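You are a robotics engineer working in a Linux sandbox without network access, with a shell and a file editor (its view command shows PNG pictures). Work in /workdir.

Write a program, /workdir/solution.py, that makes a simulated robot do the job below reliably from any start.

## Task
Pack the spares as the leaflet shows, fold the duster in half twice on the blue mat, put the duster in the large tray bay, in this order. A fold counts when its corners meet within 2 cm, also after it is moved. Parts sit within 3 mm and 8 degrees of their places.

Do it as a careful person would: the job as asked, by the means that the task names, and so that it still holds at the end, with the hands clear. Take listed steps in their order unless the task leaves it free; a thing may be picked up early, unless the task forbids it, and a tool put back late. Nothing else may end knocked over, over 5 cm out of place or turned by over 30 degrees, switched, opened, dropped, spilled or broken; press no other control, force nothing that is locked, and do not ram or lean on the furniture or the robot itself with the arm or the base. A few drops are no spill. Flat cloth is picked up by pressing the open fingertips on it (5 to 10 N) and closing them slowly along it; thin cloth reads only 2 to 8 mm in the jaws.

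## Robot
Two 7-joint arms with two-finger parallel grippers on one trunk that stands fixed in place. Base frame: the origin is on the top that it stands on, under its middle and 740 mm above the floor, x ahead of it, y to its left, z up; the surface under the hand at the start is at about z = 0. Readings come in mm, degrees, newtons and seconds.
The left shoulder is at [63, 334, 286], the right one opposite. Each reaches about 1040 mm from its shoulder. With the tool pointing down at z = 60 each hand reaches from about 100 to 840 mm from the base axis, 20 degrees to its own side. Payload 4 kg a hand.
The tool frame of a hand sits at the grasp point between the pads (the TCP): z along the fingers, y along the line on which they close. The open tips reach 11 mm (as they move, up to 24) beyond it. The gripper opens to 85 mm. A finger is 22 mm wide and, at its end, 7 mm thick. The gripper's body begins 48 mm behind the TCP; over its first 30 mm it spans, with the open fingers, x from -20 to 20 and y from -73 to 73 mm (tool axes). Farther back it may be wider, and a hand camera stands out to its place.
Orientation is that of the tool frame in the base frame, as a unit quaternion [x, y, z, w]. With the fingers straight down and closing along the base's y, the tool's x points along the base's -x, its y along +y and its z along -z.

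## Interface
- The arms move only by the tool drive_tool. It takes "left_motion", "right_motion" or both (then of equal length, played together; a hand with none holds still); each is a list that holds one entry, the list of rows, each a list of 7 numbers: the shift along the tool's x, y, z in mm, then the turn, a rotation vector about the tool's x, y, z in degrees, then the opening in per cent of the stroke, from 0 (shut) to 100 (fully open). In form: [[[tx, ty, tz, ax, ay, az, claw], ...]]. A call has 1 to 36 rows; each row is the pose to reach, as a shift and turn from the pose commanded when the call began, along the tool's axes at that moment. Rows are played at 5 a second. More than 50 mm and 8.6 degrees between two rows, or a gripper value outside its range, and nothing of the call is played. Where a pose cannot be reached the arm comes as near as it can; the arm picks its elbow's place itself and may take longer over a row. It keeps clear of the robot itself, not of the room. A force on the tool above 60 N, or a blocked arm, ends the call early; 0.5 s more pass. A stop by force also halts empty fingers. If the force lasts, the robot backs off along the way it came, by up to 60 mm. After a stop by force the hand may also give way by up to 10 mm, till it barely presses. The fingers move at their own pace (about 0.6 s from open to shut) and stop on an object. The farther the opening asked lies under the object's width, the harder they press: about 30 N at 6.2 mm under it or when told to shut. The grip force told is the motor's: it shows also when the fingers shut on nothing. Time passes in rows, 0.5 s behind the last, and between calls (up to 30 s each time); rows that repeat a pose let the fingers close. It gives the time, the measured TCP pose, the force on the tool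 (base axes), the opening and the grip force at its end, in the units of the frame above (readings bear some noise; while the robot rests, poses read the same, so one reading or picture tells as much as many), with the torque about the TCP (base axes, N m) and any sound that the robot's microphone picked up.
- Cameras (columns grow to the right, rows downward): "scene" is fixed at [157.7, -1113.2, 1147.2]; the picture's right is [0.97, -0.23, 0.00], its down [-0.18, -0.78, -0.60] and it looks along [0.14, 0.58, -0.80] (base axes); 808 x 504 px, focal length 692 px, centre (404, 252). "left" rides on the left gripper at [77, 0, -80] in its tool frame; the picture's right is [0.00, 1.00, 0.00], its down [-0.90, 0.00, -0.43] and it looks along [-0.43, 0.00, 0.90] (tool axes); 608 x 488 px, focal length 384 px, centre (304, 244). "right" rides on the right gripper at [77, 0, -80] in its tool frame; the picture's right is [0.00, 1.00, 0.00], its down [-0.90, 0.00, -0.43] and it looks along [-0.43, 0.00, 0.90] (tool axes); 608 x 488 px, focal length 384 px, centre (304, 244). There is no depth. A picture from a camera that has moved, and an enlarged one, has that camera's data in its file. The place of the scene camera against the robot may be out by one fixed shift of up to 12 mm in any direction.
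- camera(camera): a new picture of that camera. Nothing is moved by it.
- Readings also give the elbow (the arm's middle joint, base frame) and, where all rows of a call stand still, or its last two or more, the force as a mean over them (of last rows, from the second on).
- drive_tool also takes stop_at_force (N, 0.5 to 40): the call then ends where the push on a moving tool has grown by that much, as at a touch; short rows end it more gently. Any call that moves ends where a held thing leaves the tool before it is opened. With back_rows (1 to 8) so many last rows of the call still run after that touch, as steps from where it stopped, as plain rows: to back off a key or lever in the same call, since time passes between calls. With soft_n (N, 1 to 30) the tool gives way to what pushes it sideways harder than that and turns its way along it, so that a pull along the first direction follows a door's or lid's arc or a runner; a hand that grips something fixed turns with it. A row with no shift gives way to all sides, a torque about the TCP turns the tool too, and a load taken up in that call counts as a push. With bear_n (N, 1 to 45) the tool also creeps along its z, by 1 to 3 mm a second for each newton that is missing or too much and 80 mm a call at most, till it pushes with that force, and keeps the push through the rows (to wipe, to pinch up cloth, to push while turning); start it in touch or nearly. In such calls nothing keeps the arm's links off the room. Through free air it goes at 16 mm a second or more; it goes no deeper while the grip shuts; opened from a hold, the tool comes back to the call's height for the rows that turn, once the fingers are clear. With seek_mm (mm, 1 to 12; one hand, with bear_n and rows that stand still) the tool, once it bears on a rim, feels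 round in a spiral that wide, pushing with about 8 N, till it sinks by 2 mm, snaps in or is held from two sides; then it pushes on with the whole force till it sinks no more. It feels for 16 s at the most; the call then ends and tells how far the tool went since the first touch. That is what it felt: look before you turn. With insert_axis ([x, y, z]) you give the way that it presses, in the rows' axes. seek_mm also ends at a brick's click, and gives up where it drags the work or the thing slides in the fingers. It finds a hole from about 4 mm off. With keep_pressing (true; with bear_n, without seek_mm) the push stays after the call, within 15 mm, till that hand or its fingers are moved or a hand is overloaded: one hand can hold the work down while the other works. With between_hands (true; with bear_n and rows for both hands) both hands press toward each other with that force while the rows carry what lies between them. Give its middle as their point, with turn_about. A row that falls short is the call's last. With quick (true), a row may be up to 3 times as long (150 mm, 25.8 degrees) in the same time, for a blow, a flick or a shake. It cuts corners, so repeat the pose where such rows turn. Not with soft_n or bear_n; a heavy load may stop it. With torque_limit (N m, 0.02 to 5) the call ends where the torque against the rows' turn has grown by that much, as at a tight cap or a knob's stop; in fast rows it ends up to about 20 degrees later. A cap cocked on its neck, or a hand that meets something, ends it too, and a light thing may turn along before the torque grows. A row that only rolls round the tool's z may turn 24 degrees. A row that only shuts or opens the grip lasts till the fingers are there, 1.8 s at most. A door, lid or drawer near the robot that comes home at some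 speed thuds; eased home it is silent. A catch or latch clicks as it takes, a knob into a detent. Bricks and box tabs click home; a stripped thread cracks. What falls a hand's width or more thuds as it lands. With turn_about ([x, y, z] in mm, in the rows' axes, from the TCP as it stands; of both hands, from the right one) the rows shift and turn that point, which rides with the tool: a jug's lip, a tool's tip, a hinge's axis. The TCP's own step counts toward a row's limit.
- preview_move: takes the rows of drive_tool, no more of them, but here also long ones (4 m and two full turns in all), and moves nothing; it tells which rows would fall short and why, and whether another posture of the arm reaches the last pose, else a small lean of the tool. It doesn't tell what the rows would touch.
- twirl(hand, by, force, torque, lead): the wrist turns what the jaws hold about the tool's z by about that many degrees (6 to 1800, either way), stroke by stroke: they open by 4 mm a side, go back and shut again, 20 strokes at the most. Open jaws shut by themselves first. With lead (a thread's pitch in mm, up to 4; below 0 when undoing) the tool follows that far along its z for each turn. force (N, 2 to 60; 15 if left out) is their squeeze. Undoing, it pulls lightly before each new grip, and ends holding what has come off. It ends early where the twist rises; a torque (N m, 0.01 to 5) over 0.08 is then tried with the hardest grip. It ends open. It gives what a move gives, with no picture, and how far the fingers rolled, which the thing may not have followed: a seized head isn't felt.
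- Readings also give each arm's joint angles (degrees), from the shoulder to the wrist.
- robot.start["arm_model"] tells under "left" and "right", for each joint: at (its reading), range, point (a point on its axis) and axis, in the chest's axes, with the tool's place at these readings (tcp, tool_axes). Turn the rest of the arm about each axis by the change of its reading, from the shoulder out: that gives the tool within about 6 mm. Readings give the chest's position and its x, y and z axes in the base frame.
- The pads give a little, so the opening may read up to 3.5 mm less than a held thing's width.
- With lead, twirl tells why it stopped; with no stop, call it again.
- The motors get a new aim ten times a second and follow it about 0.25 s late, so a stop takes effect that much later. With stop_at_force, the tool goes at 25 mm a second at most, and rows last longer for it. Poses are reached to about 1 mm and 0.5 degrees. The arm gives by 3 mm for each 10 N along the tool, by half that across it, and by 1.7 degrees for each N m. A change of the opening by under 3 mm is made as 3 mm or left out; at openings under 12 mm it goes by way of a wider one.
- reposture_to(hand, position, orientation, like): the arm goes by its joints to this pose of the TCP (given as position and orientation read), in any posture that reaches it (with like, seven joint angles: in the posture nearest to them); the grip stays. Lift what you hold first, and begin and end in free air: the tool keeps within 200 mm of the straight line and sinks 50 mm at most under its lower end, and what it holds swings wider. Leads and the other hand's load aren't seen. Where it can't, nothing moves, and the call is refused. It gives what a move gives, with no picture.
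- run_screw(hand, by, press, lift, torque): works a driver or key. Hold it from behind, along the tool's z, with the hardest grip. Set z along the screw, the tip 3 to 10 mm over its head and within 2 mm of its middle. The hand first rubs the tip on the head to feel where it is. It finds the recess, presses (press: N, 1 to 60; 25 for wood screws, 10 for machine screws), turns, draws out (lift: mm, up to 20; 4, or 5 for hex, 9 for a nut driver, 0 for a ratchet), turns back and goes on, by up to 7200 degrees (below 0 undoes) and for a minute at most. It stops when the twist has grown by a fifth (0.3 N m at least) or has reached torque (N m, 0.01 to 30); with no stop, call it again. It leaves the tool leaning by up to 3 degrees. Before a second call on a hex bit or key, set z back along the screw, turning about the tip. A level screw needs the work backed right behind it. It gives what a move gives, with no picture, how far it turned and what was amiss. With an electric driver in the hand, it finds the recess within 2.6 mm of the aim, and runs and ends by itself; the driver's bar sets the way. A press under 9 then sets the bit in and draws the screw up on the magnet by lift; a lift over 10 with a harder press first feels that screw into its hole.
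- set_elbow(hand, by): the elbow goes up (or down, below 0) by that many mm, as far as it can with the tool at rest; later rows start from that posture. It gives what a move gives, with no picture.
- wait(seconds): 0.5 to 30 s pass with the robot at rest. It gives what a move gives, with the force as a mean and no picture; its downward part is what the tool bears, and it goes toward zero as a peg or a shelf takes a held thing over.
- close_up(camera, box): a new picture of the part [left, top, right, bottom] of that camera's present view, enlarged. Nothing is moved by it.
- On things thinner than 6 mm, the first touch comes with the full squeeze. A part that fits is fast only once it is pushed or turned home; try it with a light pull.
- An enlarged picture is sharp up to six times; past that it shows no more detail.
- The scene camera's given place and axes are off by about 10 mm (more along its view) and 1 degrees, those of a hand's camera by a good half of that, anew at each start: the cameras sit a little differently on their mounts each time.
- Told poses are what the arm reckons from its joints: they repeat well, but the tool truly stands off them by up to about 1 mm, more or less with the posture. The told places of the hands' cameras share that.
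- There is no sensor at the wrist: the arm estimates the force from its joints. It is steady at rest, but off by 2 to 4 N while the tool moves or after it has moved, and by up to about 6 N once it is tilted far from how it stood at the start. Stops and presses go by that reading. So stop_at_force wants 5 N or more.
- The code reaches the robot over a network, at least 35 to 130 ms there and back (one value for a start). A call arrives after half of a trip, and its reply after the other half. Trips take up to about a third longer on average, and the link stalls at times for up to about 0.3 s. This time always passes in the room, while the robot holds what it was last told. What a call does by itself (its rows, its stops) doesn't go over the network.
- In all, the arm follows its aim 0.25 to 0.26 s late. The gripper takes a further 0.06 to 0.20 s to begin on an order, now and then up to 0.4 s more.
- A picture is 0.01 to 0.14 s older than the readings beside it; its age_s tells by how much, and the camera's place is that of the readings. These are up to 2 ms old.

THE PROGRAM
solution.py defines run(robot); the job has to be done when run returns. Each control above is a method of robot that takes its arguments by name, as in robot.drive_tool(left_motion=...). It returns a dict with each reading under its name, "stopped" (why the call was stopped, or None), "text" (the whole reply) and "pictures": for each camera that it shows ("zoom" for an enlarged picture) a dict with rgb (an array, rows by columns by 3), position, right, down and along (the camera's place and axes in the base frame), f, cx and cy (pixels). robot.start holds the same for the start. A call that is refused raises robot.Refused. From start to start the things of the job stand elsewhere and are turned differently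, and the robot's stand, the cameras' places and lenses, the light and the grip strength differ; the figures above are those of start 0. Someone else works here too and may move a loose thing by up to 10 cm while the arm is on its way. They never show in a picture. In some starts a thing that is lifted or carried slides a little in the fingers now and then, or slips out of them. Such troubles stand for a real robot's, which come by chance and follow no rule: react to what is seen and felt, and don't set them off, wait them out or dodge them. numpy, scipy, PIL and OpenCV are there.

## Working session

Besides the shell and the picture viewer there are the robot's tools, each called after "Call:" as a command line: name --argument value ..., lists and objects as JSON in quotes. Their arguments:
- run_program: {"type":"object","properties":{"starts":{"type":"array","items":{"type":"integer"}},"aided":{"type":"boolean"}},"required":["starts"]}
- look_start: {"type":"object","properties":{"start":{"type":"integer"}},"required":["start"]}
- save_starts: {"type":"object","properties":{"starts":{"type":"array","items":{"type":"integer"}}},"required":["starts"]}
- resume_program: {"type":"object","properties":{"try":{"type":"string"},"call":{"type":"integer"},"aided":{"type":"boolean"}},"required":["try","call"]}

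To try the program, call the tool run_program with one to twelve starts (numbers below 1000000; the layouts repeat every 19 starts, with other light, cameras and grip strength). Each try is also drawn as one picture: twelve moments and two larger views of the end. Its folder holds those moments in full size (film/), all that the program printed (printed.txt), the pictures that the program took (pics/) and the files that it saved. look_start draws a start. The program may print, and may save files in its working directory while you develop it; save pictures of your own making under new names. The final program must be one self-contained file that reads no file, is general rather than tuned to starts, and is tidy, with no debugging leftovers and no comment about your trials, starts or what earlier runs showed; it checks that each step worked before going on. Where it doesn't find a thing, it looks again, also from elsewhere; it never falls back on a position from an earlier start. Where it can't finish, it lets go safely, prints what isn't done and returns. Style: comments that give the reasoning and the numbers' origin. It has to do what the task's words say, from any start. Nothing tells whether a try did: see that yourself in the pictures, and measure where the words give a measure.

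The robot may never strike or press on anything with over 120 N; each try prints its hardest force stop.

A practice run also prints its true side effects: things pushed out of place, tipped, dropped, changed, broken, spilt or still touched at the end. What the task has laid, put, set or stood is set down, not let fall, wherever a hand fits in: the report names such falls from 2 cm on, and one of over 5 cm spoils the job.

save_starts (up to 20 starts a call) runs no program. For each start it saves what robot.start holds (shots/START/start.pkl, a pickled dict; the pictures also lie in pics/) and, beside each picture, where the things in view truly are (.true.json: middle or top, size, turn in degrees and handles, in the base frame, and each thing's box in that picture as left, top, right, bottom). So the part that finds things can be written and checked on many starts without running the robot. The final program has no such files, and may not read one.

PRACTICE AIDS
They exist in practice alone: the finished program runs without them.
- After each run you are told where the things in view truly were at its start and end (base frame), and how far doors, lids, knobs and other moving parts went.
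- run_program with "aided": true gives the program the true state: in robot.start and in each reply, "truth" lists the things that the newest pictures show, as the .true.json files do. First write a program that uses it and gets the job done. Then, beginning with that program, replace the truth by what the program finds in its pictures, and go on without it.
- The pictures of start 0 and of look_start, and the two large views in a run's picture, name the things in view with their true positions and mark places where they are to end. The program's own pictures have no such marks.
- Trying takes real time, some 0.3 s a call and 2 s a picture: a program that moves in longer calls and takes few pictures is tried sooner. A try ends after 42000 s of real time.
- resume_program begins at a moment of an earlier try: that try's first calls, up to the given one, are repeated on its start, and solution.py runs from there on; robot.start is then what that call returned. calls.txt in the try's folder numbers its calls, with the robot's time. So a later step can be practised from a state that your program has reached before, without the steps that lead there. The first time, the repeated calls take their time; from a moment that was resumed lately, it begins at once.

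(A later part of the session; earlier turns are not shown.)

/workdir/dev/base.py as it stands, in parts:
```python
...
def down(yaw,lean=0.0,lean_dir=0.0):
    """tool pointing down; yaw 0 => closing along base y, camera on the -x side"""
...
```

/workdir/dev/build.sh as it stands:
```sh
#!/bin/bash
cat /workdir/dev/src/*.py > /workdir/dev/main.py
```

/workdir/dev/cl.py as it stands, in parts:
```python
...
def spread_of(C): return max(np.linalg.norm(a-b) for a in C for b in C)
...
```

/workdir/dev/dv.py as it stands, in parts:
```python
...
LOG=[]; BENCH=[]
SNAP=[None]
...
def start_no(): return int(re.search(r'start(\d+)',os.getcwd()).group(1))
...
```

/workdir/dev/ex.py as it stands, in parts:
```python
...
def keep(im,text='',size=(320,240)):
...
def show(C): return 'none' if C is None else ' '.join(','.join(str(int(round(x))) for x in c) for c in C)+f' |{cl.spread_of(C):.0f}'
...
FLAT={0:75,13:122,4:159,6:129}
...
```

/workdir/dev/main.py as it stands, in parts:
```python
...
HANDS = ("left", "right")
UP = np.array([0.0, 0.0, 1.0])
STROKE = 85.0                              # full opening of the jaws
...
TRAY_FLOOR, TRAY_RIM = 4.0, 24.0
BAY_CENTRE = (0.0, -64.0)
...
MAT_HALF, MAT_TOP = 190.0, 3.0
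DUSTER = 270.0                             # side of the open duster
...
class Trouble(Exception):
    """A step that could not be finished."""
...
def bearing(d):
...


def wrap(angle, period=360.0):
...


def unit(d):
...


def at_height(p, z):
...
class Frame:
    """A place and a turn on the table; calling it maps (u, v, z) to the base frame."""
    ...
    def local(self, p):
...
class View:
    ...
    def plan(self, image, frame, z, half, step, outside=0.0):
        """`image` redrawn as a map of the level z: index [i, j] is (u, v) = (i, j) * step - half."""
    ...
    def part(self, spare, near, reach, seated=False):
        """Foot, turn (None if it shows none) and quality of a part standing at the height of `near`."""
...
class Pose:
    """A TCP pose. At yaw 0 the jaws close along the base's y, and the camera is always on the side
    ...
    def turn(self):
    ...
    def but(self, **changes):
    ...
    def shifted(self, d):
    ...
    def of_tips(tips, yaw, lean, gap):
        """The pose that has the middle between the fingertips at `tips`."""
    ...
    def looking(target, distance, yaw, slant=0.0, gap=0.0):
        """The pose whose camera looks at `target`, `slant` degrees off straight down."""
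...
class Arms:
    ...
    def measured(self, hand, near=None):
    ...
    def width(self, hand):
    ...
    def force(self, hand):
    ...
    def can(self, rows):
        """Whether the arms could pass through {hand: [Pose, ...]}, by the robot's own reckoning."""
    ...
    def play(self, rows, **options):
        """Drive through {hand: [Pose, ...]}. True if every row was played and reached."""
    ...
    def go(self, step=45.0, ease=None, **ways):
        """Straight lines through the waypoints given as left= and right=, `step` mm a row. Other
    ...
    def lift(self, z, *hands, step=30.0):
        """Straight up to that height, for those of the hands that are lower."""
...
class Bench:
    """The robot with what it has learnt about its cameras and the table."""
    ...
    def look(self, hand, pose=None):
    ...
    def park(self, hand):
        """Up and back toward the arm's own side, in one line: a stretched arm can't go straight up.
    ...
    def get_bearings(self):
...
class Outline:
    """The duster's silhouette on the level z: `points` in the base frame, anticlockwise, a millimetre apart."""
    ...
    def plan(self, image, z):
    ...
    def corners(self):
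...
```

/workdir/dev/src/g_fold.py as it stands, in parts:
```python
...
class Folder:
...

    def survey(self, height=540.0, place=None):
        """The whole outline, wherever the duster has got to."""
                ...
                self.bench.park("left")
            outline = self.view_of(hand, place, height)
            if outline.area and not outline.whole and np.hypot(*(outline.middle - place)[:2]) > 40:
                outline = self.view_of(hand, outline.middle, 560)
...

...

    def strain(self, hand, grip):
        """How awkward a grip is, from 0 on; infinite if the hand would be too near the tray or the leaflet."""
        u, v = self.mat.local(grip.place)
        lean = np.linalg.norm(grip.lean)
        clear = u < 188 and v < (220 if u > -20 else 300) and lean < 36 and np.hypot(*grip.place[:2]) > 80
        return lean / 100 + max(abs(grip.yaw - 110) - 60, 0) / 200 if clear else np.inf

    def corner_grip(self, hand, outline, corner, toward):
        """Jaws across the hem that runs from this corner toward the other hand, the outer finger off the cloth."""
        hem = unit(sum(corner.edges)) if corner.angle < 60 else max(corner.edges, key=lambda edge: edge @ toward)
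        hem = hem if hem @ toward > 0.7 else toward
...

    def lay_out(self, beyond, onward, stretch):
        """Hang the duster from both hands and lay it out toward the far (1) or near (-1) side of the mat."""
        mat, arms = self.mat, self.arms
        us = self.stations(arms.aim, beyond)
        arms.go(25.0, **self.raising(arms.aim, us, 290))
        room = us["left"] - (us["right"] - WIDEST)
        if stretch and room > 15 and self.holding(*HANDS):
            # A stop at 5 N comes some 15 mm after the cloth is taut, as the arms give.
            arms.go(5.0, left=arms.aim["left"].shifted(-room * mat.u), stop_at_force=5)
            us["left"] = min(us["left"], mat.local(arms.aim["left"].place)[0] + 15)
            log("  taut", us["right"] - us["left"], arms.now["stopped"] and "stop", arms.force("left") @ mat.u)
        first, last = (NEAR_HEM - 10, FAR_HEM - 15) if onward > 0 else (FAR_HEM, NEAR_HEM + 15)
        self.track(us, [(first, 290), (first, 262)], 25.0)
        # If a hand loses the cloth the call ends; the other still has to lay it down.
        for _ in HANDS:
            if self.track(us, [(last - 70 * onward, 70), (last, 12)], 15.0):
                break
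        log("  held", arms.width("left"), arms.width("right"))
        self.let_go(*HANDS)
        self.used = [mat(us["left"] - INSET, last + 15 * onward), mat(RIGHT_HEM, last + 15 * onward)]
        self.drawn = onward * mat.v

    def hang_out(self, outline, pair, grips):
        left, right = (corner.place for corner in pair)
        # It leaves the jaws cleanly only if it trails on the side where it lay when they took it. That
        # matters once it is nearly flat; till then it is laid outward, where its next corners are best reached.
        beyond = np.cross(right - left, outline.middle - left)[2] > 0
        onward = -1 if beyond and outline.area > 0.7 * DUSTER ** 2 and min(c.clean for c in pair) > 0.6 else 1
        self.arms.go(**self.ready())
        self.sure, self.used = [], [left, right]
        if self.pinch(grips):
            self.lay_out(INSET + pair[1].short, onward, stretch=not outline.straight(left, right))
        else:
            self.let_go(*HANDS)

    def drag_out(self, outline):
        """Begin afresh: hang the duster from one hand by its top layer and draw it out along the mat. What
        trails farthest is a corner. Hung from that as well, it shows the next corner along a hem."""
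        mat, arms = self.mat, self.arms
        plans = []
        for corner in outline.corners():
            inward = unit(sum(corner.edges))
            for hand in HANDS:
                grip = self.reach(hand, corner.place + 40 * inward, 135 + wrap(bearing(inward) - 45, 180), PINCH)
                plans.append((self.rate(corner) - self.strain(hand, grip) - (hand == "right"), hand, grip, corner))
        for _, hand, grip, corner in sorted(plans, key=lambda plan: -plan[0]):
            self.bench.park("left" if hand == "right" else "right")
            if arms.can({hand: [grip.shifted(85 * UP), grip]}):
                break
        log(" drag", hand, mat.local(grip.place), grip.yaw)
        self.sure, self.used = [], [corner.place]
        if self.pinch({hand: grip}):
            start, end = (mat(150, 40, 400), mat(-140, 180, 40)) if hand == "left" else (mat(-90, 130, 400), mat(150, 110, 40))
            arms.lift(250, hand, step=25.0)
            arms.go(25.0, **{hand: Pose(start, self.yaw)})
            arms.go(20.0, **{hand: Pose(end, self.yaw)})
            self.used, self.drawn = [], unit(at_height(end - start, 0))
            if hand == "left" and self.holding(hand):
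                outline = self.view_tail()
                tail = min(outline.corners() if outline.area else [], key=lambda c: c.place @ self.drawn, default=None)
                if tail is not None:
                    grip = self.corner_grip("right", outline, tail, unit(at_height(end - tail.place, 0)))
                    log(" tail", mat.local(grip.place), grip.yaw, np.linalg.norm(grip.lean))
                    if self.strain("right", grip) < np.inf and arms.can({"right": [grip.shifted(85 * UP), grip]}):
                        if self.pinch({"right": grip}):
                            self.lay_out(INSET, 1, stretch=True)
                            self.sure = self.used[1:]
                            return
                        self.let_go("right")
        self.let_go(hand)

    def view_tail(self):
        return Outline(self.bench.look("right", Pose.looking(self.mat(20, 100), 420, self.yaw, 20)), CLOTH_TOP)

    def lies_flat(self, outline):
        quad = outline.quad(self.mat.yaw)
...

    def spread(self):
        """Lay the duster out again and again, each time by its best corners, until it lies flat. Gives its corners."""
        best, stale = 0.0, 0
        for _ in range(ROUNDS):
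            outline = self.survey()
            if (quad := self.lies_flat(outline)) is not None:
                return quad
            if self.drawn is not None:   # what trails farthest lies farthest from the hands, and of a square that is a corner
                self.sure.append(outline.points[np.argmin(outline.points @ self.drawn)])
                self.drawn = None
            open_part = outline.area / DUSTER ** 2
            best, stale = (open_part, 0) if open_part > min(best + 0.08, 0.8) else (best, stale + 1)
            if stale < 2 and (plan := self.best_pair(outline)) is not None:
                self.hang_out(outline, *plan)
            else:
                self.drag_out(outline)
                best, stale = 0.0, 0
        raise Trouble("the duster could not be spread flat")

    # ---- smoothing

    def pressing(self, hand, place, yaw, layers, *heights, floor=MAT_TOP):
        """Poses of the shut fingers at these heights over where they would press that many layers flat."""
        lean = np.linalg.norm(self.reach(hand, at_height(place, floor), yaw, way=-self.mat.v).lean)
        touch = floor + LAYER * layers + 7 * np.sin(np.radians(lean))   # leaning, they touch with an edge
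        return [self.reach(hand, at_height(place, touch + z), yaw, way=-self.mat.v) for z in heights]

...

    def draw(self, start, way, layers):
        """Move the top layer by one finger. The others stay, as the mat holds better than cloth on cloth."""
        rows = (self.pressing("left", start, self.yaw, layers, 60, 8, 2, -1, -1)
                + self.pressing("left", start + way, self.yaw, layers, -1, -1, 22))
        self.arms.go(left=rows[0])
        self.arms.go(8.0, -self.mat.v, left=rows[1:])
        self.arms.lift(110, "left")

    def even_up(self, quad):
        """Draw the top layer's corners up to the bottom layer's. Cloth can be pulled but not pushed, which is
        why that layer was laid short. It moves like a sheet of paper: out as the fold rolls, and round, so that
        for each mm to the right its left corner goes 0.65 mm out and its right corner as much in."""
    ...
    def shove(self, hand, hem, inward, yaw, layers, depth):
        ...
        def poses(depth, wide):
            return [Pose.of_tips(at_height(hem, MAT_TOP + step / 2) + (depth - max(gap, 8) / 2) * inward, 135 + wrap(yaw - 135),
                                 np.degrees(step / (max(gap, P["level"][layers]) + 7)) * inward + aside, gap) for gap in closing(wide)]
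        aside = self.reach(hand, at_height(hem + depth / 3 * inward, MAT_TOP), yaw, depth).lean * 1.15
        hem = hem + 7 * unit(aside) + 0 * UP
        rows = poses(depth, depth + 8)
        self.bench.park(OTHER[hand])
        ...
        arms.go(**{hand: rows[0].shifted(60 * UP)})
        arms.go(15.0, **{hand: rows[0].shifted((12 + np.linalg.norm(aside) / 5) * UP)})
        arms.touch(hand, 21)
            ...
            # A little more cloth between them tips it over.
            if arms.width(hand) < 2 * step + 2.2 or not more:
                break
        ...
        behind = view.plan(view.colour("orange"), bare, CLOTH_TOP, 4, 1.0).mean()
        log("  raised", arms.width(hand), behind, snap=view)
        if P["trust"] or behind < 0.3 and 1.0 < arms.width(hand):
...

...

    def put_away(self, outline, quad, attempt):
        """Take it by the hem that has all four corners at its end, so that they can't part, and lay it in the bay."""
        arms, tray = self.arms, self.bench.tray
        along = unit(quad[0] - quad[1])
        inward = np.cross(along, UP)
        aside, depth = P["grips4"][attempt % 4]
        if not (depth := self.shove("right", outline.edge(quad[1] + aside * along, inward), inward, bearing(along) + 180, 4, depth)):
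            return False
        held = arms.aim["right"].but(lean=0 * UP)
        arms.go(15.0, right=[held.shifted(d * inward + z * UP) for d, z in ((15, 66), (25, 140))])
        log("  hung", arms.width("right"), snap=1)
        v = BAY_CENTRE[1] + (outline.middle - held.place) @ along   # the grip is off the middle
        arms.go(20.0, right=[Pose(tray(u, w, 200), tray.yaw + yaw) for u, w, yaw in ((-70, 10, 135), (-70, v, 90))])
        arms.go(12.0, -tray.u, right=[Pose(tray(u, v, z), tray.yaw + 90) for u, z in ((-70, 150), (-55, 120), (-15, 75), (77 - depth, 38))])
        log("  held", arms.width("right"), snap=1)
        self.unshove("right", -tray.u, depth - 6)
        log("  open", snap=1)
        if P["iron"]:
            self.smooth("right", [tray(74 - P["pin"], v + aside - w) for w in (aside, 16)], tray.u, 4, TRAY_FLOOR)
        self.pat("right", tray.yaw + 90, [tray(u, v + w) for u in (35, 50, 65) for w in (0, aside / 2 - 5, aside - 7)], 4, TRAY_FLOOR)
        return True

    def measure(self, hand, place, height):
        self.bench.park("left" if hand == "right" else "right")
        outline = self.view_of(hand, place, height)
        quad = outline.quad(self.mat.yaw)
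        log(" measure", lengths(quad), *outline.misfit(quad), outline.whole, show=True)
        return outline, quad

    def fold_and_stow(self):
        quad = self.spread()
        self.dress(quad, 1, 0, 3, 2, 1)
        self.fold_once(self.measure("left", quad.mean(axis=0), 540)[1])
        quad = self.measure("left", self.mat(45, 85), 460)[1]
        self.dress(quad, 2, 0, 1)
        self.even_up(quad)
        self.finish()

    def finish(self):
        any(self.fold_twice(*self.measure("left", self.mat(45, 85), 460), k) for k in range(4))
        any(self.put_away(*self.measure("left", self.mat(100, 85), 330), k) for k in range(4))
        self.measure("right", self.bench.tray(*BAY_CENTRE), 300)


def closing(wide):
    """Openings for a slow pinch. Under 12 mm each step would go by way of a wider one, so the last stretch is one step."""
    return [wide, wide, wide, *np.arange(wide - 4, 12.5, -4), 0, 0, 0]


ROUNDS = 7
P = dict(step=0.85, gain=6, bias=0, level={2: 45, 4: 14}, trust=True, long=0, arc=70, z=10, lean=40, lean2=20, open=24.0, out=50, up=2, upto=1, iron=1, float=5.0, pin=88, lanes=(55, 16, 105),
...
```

```bash
cd /workdir; cp -r dev/src dev/src_ctx9; python3 - <<'E'
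import re
p='dev/src/g_fold.py'; s=open(p).read()
def swap(name,new,s):
    m=re.search(r'^    def %s\(.*?(?=^    def |^    @|^    # ----|^def |\Z)'%name,s,re.S|re.M); assert m,name
    return s[:m.start()]+new+s[m.end():]

s=swap('strain','''    def strain(self, hand, grip):
        """How awkward a grip is, from 0 on; infinite if the hand would be too near the tray's walls or the leaflet."""
        (u, v), in_tray = self.mat.local(grip.place), self.bench.tray.local(grip.place)
        lean = np.linalg.norm(grip.lean)
        clear = u < 188 and v < (220 if u > -20 else 300) or hand == "right" and np.all(abs(in_tray - BAY_CENTRE) < (72, 58))
        if not clear or lean > 36 or np.hypot(*grip.place[:2]) < 80:
            return np.inf
        return lean / 100 + max(abs(grip.yaw - 110) - 60, 0) / 200

''',s)

s=swap('lay_out','''    def lay_out(self, beyond, onward, stretch):
        """Hang the duster from both hands and lay it out toward the far (1) or near (-1) side of the mat."""
        mat, arms = self.mat, self.arms
        us = self.stations(arms.aim, beyond)
        arms.go(25.0, **self.raising(arms.aim, us, 290))
        if not self.holding(*HANDS):
            return self.go_on_singly()
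        room = us["left"] - (us["right"] - WIDEST)
        if stretch and room > 15:
            # A stop at 5 N comes some 15 mm after the cloth is taut, as the arms give.
            arms.go(5.0, left=arms.aim["left"].shifted(-room * mat.u), stop_at_force=5)
            us["left"] = min(us["left"], mat.local(arms.aim["left"].place)[0] + 15)
            log("  taut", us["right"] - us["left"], arms.now["stopped"] and "stop", arms.force("left") @ mat.u)
        first, last = (NEAR_HEM - 10, FAR_HEM - 15) if onward > 0 else (FAR_HEM, NEAR_HEM + 15)
        for path, step in (([(first, 290), (first, 262)], 25.0), ([(last - 70 * onward, 70), (last, 12)], 15.0)):
            if not self.holding(*HANDS) or not self.track(us, path, step):
                return self.go_on_singly()
        log("  held", arms.width("left"), arms.width("right"))
        self.let_go(*HANDS)
        self.used = [mat(us["left"] - INSET, last + 15 * onward), mat(RIGHT_HEM, last + 15 * onward)]
        self.drawn = onward * mat.v

    def go_on_singly(self):
        """One of two hands has lost the duster: the other still has to lay it down."""
        hand = max(HANDS, key=self.arms.width)
        log("  singly", hand, self.arms.width(hand))
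        self.let_go(OTHER[hand])
        self.bench.park(OTHER[hand])
        if self.holding(hand):
            self.trail(hand)
        self.let_go(hand)

''',s)

s=swap('hang_out','''    def hang_out(self, outline, pair, grips):
        left, right = (corner.place for corner in pair)
        # It leaves the jaws cleanly only if it trails on the side where it lay when they took it. That matters
        # when these are surely its corners; if not, it is laid outward, where its next ones are best reached.
        beyond = np.cross(right - left, outline.middle - left)[2] > 0
        onward = -1 if beyond and min(self.rate(c) for c in pair) > P["natural"] else 1
        self.arms.go(**self.ready())
        self.sure, self.used = [], [left, right]
        if self.pinch(grips):
            self.lay_out(INSET + pair[1].short, onward, stretch=not outline.straight(left, right))
        else:
            self.let_go(*HANDS)

''',s)

s=swap('drag_out','''    def drag_out(self, outline):
        """Begin afresh: hang the duster from one hand, by its top layer."""
        plans = []
        for corner in outline.corners():
            inward = unit(sum(corner.edges))
            for hand in HANDS:
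                for depth in (40, 70):
                    grip = self.reach(hand, corner.place + depth * inward, 135 + wrap(bearing(inward) - 45, 180), PINCH)
                    plans.append((self.rate(corner) - self.strain(hand, grip) - (hand == "right") - depth / 30, hand, grip, corner))
        for merit, hand, grip, corner in sorted(plans, key=lambda plan: -plan[0]):
            self.bench.park(OTHER[hand])
            if merit > -np.inf and self.arms.can({hand: [grip.shifted(85 * UP), grip]}):
                log(" drag", hand, self.mat.local(grip.place), grip.yaw)
                self.sure, self.used = [], [corner.place]
                if not (self.pinch({hand: grip}) and self.trail(hand)):
                    self.let_go(hand)
                return
        raise Trouble("the duster lies where it can't be picked up")

    def trail(self, hand):
        """Draw the hanging duster out along the mat. What trails farthest is a corner. Hung from that
        as well, it shows the next corners. True if it has been let go."""
        mat, arms = self.mat, self.arms
        start, end = (mat(130, 60, 365), mat(-140, 180, 40)) if hand == "left" else (mat(-90, 130, 400), mat(150, 110, 40))
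        arms.lift(250 if hand == "left" else 400, hand, step=25.0)
        for place, step in ((start, 25.0), (end, 20.0)):
            if self.holding(hand):
                arms.go(step, **{hand: Pose(place, self.yaw)})
        self.used, self.drawn = [], unit(at_height(end - start, 0))
        if hand == "right" or not self.holding(hand):
            return False
        outline = self.view_tail()
        tail = min(outline.corners() if outline.area else [], key=lambda c: c.place @ self.drawn, default=None)
        if tail is None:
            return False
        grip = self.corner_grip("right", outline, tail, unit(at_height(end - tail.place, 0)))
        log(" tail", mat.local(grip.place), grip.yaw, np.linalg.norm(grip.lean))
        if self.strain("right", grip) == np.inf or not arms.can({"right": [grip.shifted(85 * UP), grip]}):
            return False
        if not self.pinch({"right": grip}):
            self.let_go("right")
            return False
        self.lay_out(INSET, 1, stretch=True)
        self.sure = self.used[1:]
        return True

''',s)

s=swap('lies_flat','''    def lies_flat(self, outline, limit):
        """Its corners, if it lies open and none of them is short by `limit`."""
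        quad = outline.quad(self.mat.yaw)
        short, bulge = outline.misfit(quad)
        log(" flat?", outline.area / DUSTER ** 2, lengths(quad), short, bulge, outline.flat.sum() / outline.area)
        square = np.all(abs(lengths(quad) - DUSTER) < 13) and outline.area > 0.9 * DUSTER ** 2
        return quad if outline.whole and square and max(*short, bulge) < limit else None

    def straighten(self, outline):
        """Of a duster that lies open but for its corners: roll those out and pat them flat."""
        if (quad := self.lies_flat(outline, 50)) is None:
            return outline
        curled = np.flatnonzero(outline.misfit(quad)[0] > 11)
        for k in curled:
            outward = unit(quad[k] - quad[k ^ 2])
            any(self.smooth(hand, [quad[k] - 92 * outward], outward, 1) for hand in HANDS)
        if len(curled) and (quad := self.lies_flat(outline := self.survey(quad.mean(axis=0)), 16)) is None:
            return outline
        self.dress(quad, 1, 0, 3, 2, 1)
        return self.survey(quad.mean(axis=0))

''',s)

s=swap('spread','''    def spread(self):
        """Lay the duster out again and again, each time by its best corners, until it lies flat. Gives its corners."""
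        best, stale = 0.0, 0
        for _ in range(ROUNDS):
            outline = self.straighten(self.survey())
            if (quad := self.lies_flat(outline, 12)) is not None:
                return quad
            open_part = outline.area / DUSTER ** 2
            if self.drawn is not None:   # what trails farthest lies farthest from the hands, and of a square that is a corner
                tail = outline.points[np.argmin(outline.points @ self.drawn)]
                if 0.38 < open_part < 0.6:
                    # Doubled over, it has a second corner on top of that one, just where a finger has to press.
                    inward = unit(at_height(outline.middle - tail, 0))
                    self.draw(tail + 68 * inward, 45 * inward, 2)
                    outline = self.survey()
                    tail = outline.points[np.argmin(outline.points @ self.drawn)]
                self.sure, self.drawn = self.sure + [tail], None
            best, stale = (open_part, 0) if open_part > min(best + 0.08, 0.8) else (best, stale + 1)
            if stale < 2 and (plan := self.best_pair(outline)) is not None:
                self.hang_out(outline, *plan)
            else:
                self.drag_out(outline)
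                best, stale = 0.0, 0
        raise Trouble("the duster could not be spread flat")

''',s)

s=s.replace('def survey(self, height=540.0, place=None):','def survey(self, place=None):').replace('outline = self.view_of(hand, place, height)\n            if outline.area and','outline = self.view_of(hand, place, 540)\n            if outline.area and')

s=swap('smooth','''    def smooth(self, hand, pins, way, layers):
        """Hold the cloth down at each pin with one finger and spread the other along `way`, just above it. That
        rolls out a hem that lies curled back. The hand leans so that only the first finger presses. False if out of reach."""
        arms, yaw = self.arms, 135 + wrap(bearing(way) - 45, 180)

        def pose(pin, gap):
            lean = np.arcsin(P["float"] / (gap + 7))
            tips = at_height(pin, MAT_TOP + LAYER * layers) + (gap / 2 + 7) * (np.cos(lean) * way + np.sin(lean) * UP)
            return Pose.of_tips(tips, yaw, np.degrees(lean) * way, gap)
        self.bench.park(OTHER[hand])
        for pin in pins:
            rows = [pose(pin, gap) for gap in (16, *np.arange(16, STROKE + 1, 4.6))]
            if self.strain(hand, rows[-1]) == np.inf or not arms.can({hand: [rows[0].shifted(45 * UP), rows[0], rows[-1]]}):
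                log("  no smooth", hand)
                return False
            arms.go(**{hand: rows[0].shifted(45 * UP)})
            arms.go(8.0, **{hand: [rows[0].shifted(z * UP) for z in (8, 2, -2)]})
            arms.play({hand: [row.shifted(-2 * UP) for row in rows] + [rows[-1].shifted(z * UP) for z in (8, 45)]})
        arms.lift(110, hand)
        log("  smoothed", snap=1)
        return True

''',s)

s=swap('draw','''    def draw(self, start, way, layers):
        """Move the top layer by one finger. The others stay, as the mat holds better than cloth on cloth."""
        rows = (self.pressing("left", start, self.yaw, layers, 60, 8, 2, -1, -1)
                + self.pressing("left", start + way, self.yaw, layers, -1, -1, 22))
        self.bench.park("right")
        if self.strain("left", rows[3]) < np.inf and self.arms.can({"left": rows[::3]}):
            self.arms.go(left=rows[0])
            self.arms.go(8.0, -self.mat.v, left=rows[1:])
            self.arms.lift(110, "left")

''',s)

s=s.replace('''np.degrees(step / (max(gap, P["level"][layers]) + 7)) * inward + aside, gap) for gap in closing(wide)]
        aside = self.reach(hand, at_height(hem + depth / 3 * inward, MAT_TOP), yaw, depth).lean * 1.15
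        hem = hem + 7 * unit(aside) + 0 * UP
''','''np.degrees(step / (max(gap, P["level"][layers]) + 7)) * inward, gap) for gap in closing(wide)]
''').replace('rows[0].shifted((12 + np.linalg.norm(aside) / 5) * UP)','rows[0].shifted(12 * UP)').replace('arms.width(hand) < 2 * step + 2.2 or not more','arms.width(hand) < P["jam"][layers] or not more')
s=s.replace('log("  raised", arms.width(hand), behind, snap=view)','log("  raised", arms.width(hand), behind, snap=view)')

s=swap('put_away','''    def put_away(self, outline, quad, attempt):
        """Take it by the tip where all four corners meet, so that they can't part. It then hangs flat, and is
        laid along the bay's diagonal. False if it wasn't got hold of."""
        arms, tray = self.arms, self.bench.tray
        inward = unit(unit(quad[0] - quad[1]) + unit(quad[2] - quad[1]))
        tip = quad[1] + ((outline.points - quad[1]) @ inward).min() * inward
        if not (depth := self.shove("right", tip, inward, bearing(inward) - 90, 4, (60, 64, 57)[attempt % 3])):
            return False
        held = arms.aim["right"].but(lean=0 * UP)
        arms.go(15.0, right=[held.shifted(d * inward + z * UP) for d, z in ((30, 90), (60, 175))])
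        way, yaw, hang = unit(tray.u - tray.v), tray.yaw + 45, DUSTER / np.sqrt(2) - depth
        end = tray(*TIP_AT) - (depth - 4) * way

        def over(back, z, lean=0):
            return Pose.of_tips(at_height(end - back * way, z), yaw, lean * way, 0.0)
        arms.go(20.0, right=over(hang + 10, 215))
        arms.go(12.0, right=[over(hang, hang + 16), over(hang - 30, hang - 20), over(50, 65), over(-4, 28, 12), over(0, 12, 6)])
        log("  held", arms.width("right"), snap=1)
        self.unshove("right", -way, depth - 12)
        outline = self.view_tip(end + 10 * way, "open")
        self.lower_tip(end + (((outline.points - end) @ way).max() - 9) * way, way, yaw)
        self.view_tip(end, "pressed")
        return True

    def view_tip(self, place, text):
        outline = Outline(self.bench.look("right", Pose.looking(place, 230, self.bench.tray.yaw + 180, 15)), TRAY_FLOOR + 6)
        log("  tip", text, snap=outline.view)
        return outline

    def lower_tip(self, tip, way, yaw):
        """The grip leaves the tip arched. Pressed straight down, its lowest corner would tuck under; so one
        finger draws the stack back over the slippery floor while the other comes down on the arch."""
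        arms, gap = self.arms, 58.0

        def pose(t, z):
            lean = np.arcsin(26 * (1 - t) / (gap + 7))
            heel = at_height(tip - (36 * t + (gap + 10) * np.cos(lean)) * way, TRAY_FLOOR + 4 * LAYER + z)
            return Pose.of_tips(heel + (gap / 2 + 7) * (np.cos(lean) * way + np.sin(lean) * UP), yaw, np.degrees(lean) * way, gap)
        arms.go(right=pose(0, 60))
        arms.go(8.0, right=[pose(0, z) for z in (8, 2, -2)])
        arms.play({"right": [pose(t, -2 - 1.5 * t) for t in np.linspace(0, 1, 12)] + [pose(1, z) for z in (-3.5, 8, 45)]})

''',s)

s=swap('fold_and_stow','''    def fold_and_stow(self):
        self.fold_once(self.spread())
        quad = self.measure("left", self.mat(30, 85), 500)[1]
        self.dress(quad, 2, 0, 1)
        for k in (0, 1):
            self.corner("left", quad, k)
        self.finish()

''',s)
s=swap('finish','''    def finish(self):
        any(self.fold_twice(*self.measure("left", self.mat(30, 85), 500), k) for k in range(4))
        outline, quad = self.measure("left", self.mat(-30, 85), 330)
        self.corner("left", quad, 1)
        self.put_away(outline, quad, 0) or any(self.put_away(*self.measure("left", self.mat(-30, 85), 330), k) for k in (1, 2))
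        self.measure("right", self.bench.tray(*BAY_CENTRE), 330)


''',s)
s=swap('even_up','',s)
s=s[:s.index('ROUNDS = 7')]+'''ROUNDS = 10
TIP_AT = (86.0, -141.0)
P = dict(bias=0, level={2: 45, 4: 14}, jam={2: 5.6, 4: 7.5}, trust=True, long=0, arc=70, z=10, lean=40, lean2=20, open=24.0, out=50, up=2, upto=1,
         float=5.0, pin=88, lanes=(55, 16, 105), natural=0.6, grips2=((0.66, 50), (0.5, 54), (0.6, 47), (0.5, 57)))
'''
open(p,'w').write(s)
E
bash dev/build.sh; grep -n "smooth(" dev/src/g_fold.py; tail -30 dev/ex2.py | head -5; grep -n "snaps2\|ORDER=" dev/ex*.py; cat solution.py
```

```text
281:            any(self.smooth(hand, [quad[k] - 92 * outward], outward, 1) for hand in HANDS)
333:    def smooth(self, hand, pins, way, layers):
471:        self.smooth("left", [quad[1] - P["pin"] * along - v * across for v in P["lanes"]], along, 4)
    F.unshove('right',-way,depth-6); tips(b,'open')
    def top(t):
        o,q=F.measure('right',tray(*BAY_CENTRE),280); keep(o.view.plan(o.view.rgb,Frame(q.mean(0),F.mat.yaw-90),8,107,2/3)[40:280,::-1],t); tips(b,t); return o
    o=top('open'); t=o.points[(o.points@way).argmin()]
    F.pat('right',yaw,[t+d*way for d in(36,22,9)],4,TRAY_FLOOR); top('patted')
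dev/ex.py:109:ORDER=[None]
dev/ex.py:128:def snaps2(b,k=1.0):
import sys; sys.path.insert(0,'/workdir/dev')
from ex2 import *
def run(robot):
    r,call,d=variant([('074_start0',147,56),('076_start6',201,56),('074_start0',147,52),('074_start0',147,60)],139)
    b,F,a,mat=setup(robot,r,call); dv.QUIET=True; order4(b)
    after3(F,*fetch6(F,*F.measure('left',mat(-30,85),330),d))
```

```bash
cd /workdir; sed -i 's/arms, yaw = self.arms, 135 + wrap(bearing(way) - 45, 180)/arms, yaw = self.arms, 150 + wrap(bearing(way) - 60, 180)/' dev/src/g_fold.py; bash dev/build.sh
cat > dev/st.py <<'E'
"""dev: statistics harness for whole cloth runs (truth at each snap, corners listed top layer first)"""
import sys; sys.path.insert(0,'/workdir/dev')
from ex import *
ORD=[None]; B=[None]
def corners(r=None):
    t=cl.TRUTH[0] if r is None else next((t for t in r.get('truth',[]) if t['name']=='duster'),None)
    return np.array(t['own_corners']) if t and 'own_corners' in t else None
def text(C):
    if C is None: return ''
    b=B[0]; C=C if ORD[0] is None else C[ORD[0]]
    return show(np.c_[b.mat.local(C),C[:,2]])
def snap(name,s):
    b=B[0]
    if isinstance(s,View):
        C=corners(); name=name.strip()
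        if C is not None and ORD[0] is not None and name in('tip','corner') and cl.spread_of(C)<90:
            keep(s.plan(s.rgb,Frame(C.mean(0),b.mat.yaw+90),10,64,.4)[40:280,:320],f'{dv.start_no()}:{dv.CALLS[0]} {name} {cl.spread_of(C):.0f}')
        elif name=='raised': keep(s.rgb,f'{dv.start_no()}:{dv.CALLS[0]} {name}')
        return text(C)
    return text(corners(b.robot.camera(camera='scene'))) if cl.TRUTH[0] else ''
_fold_once=Folder.fold_once
def fold_once(s,quad,*a):
    C=corners()
    if C is not None: ORD[0]=[int(np.linalg.norm(C-quad[k],axis=1).argmin()) for k in(3,0,1,2)]
    dv.log(' FLAT',round(s.arms.now['time_s']),text(C)); pickle.dump(ORD[0],open('ord.pkl','wb'))
    return _fold_once(s,quad,*a)
import pickle
Folder.fold_once=fold_once
def attach(b,run=None):
    B[0]=b; dv.SNAP[0]=snap; dv.QUIET=True
    if run: ORD[0]=pickle.load(open(f'/workdir/runs/{run}/ord.pkl','rb')); pickle.dump(ORD[0],open('ord.pkl','wb'))
def probe(F,hand,yaw,spots,floor,deep=-1.5):
    a=F.arms; out=[]
    rows=[F.pressing(hand,s,yaw,0,16,7,deep,deep,floor=floor) for s in spots]
    a.go(**{hand:rows[0][0].shifted(50*UP)}); a.go(**{hand:rows[0][0]})
    last=rows[0][0]
    for r in rows:
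        a.play({hand:[last]+r}); last=r[0]
        m=a.measured(hand); out.append((m.place[2]+m.turn.apply(24*UP)[2]-floor,a.force(hand)[2]))
    a.play({hand:[last]}); a.lift(110,hand)
    return np.array(out)
def endscan(F):
    b=F.bench; tray=b.tray
    o=F.view_of('right',tray(*BAY_CENTRE),330)
    if not o.area or tray.local(o.middle)[0]<-100: return
    q=o.quad(tray.yaw); c=q[3]; inward=unit(q[1]-q[3]); C=corners()
    if np.any(abs(tray.local(c)-BAY_CENTRE)>(95,85)): return
    ds=(-8,70,52,40,30,22,16,10,4)
    z=probe(F,'right',bearing(inward)-90,[c+(d-7)*inward for d in ds],TRAY_FLOOR)
    f=Frame(c,bearing(inward)); C=C[ORD[0]]
    dv.log(' scan',' '.join(f'{x:.0f},{y:.0f},{h:.0f}' for (x,y),h in zip(f.local(C),C[:,2])),f'|{cl.spread_of(C):.0f} z',' '.join(f'{d}:{h-z[0,0]:.1f}' for d,(h,_) in zip(ds,z)))
    F.view_tip(c,'scanned')
E
cat > solution.py <<'E'
import sys; sys.path.insert(0,'/workdir/dev')
from st import *
def run(robot):
    b=Bench(robot); b.get_bearings(); attach(b); F=Folder(b)
    try: F.fold_and_stow(); endscan(F)
    except Trouble as e: print(e)
    print(round(b.arms.now['time_s']),dv.LOG[-1][-40:])
E
python3 -c "import solution"
```

```text
(no output)
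```

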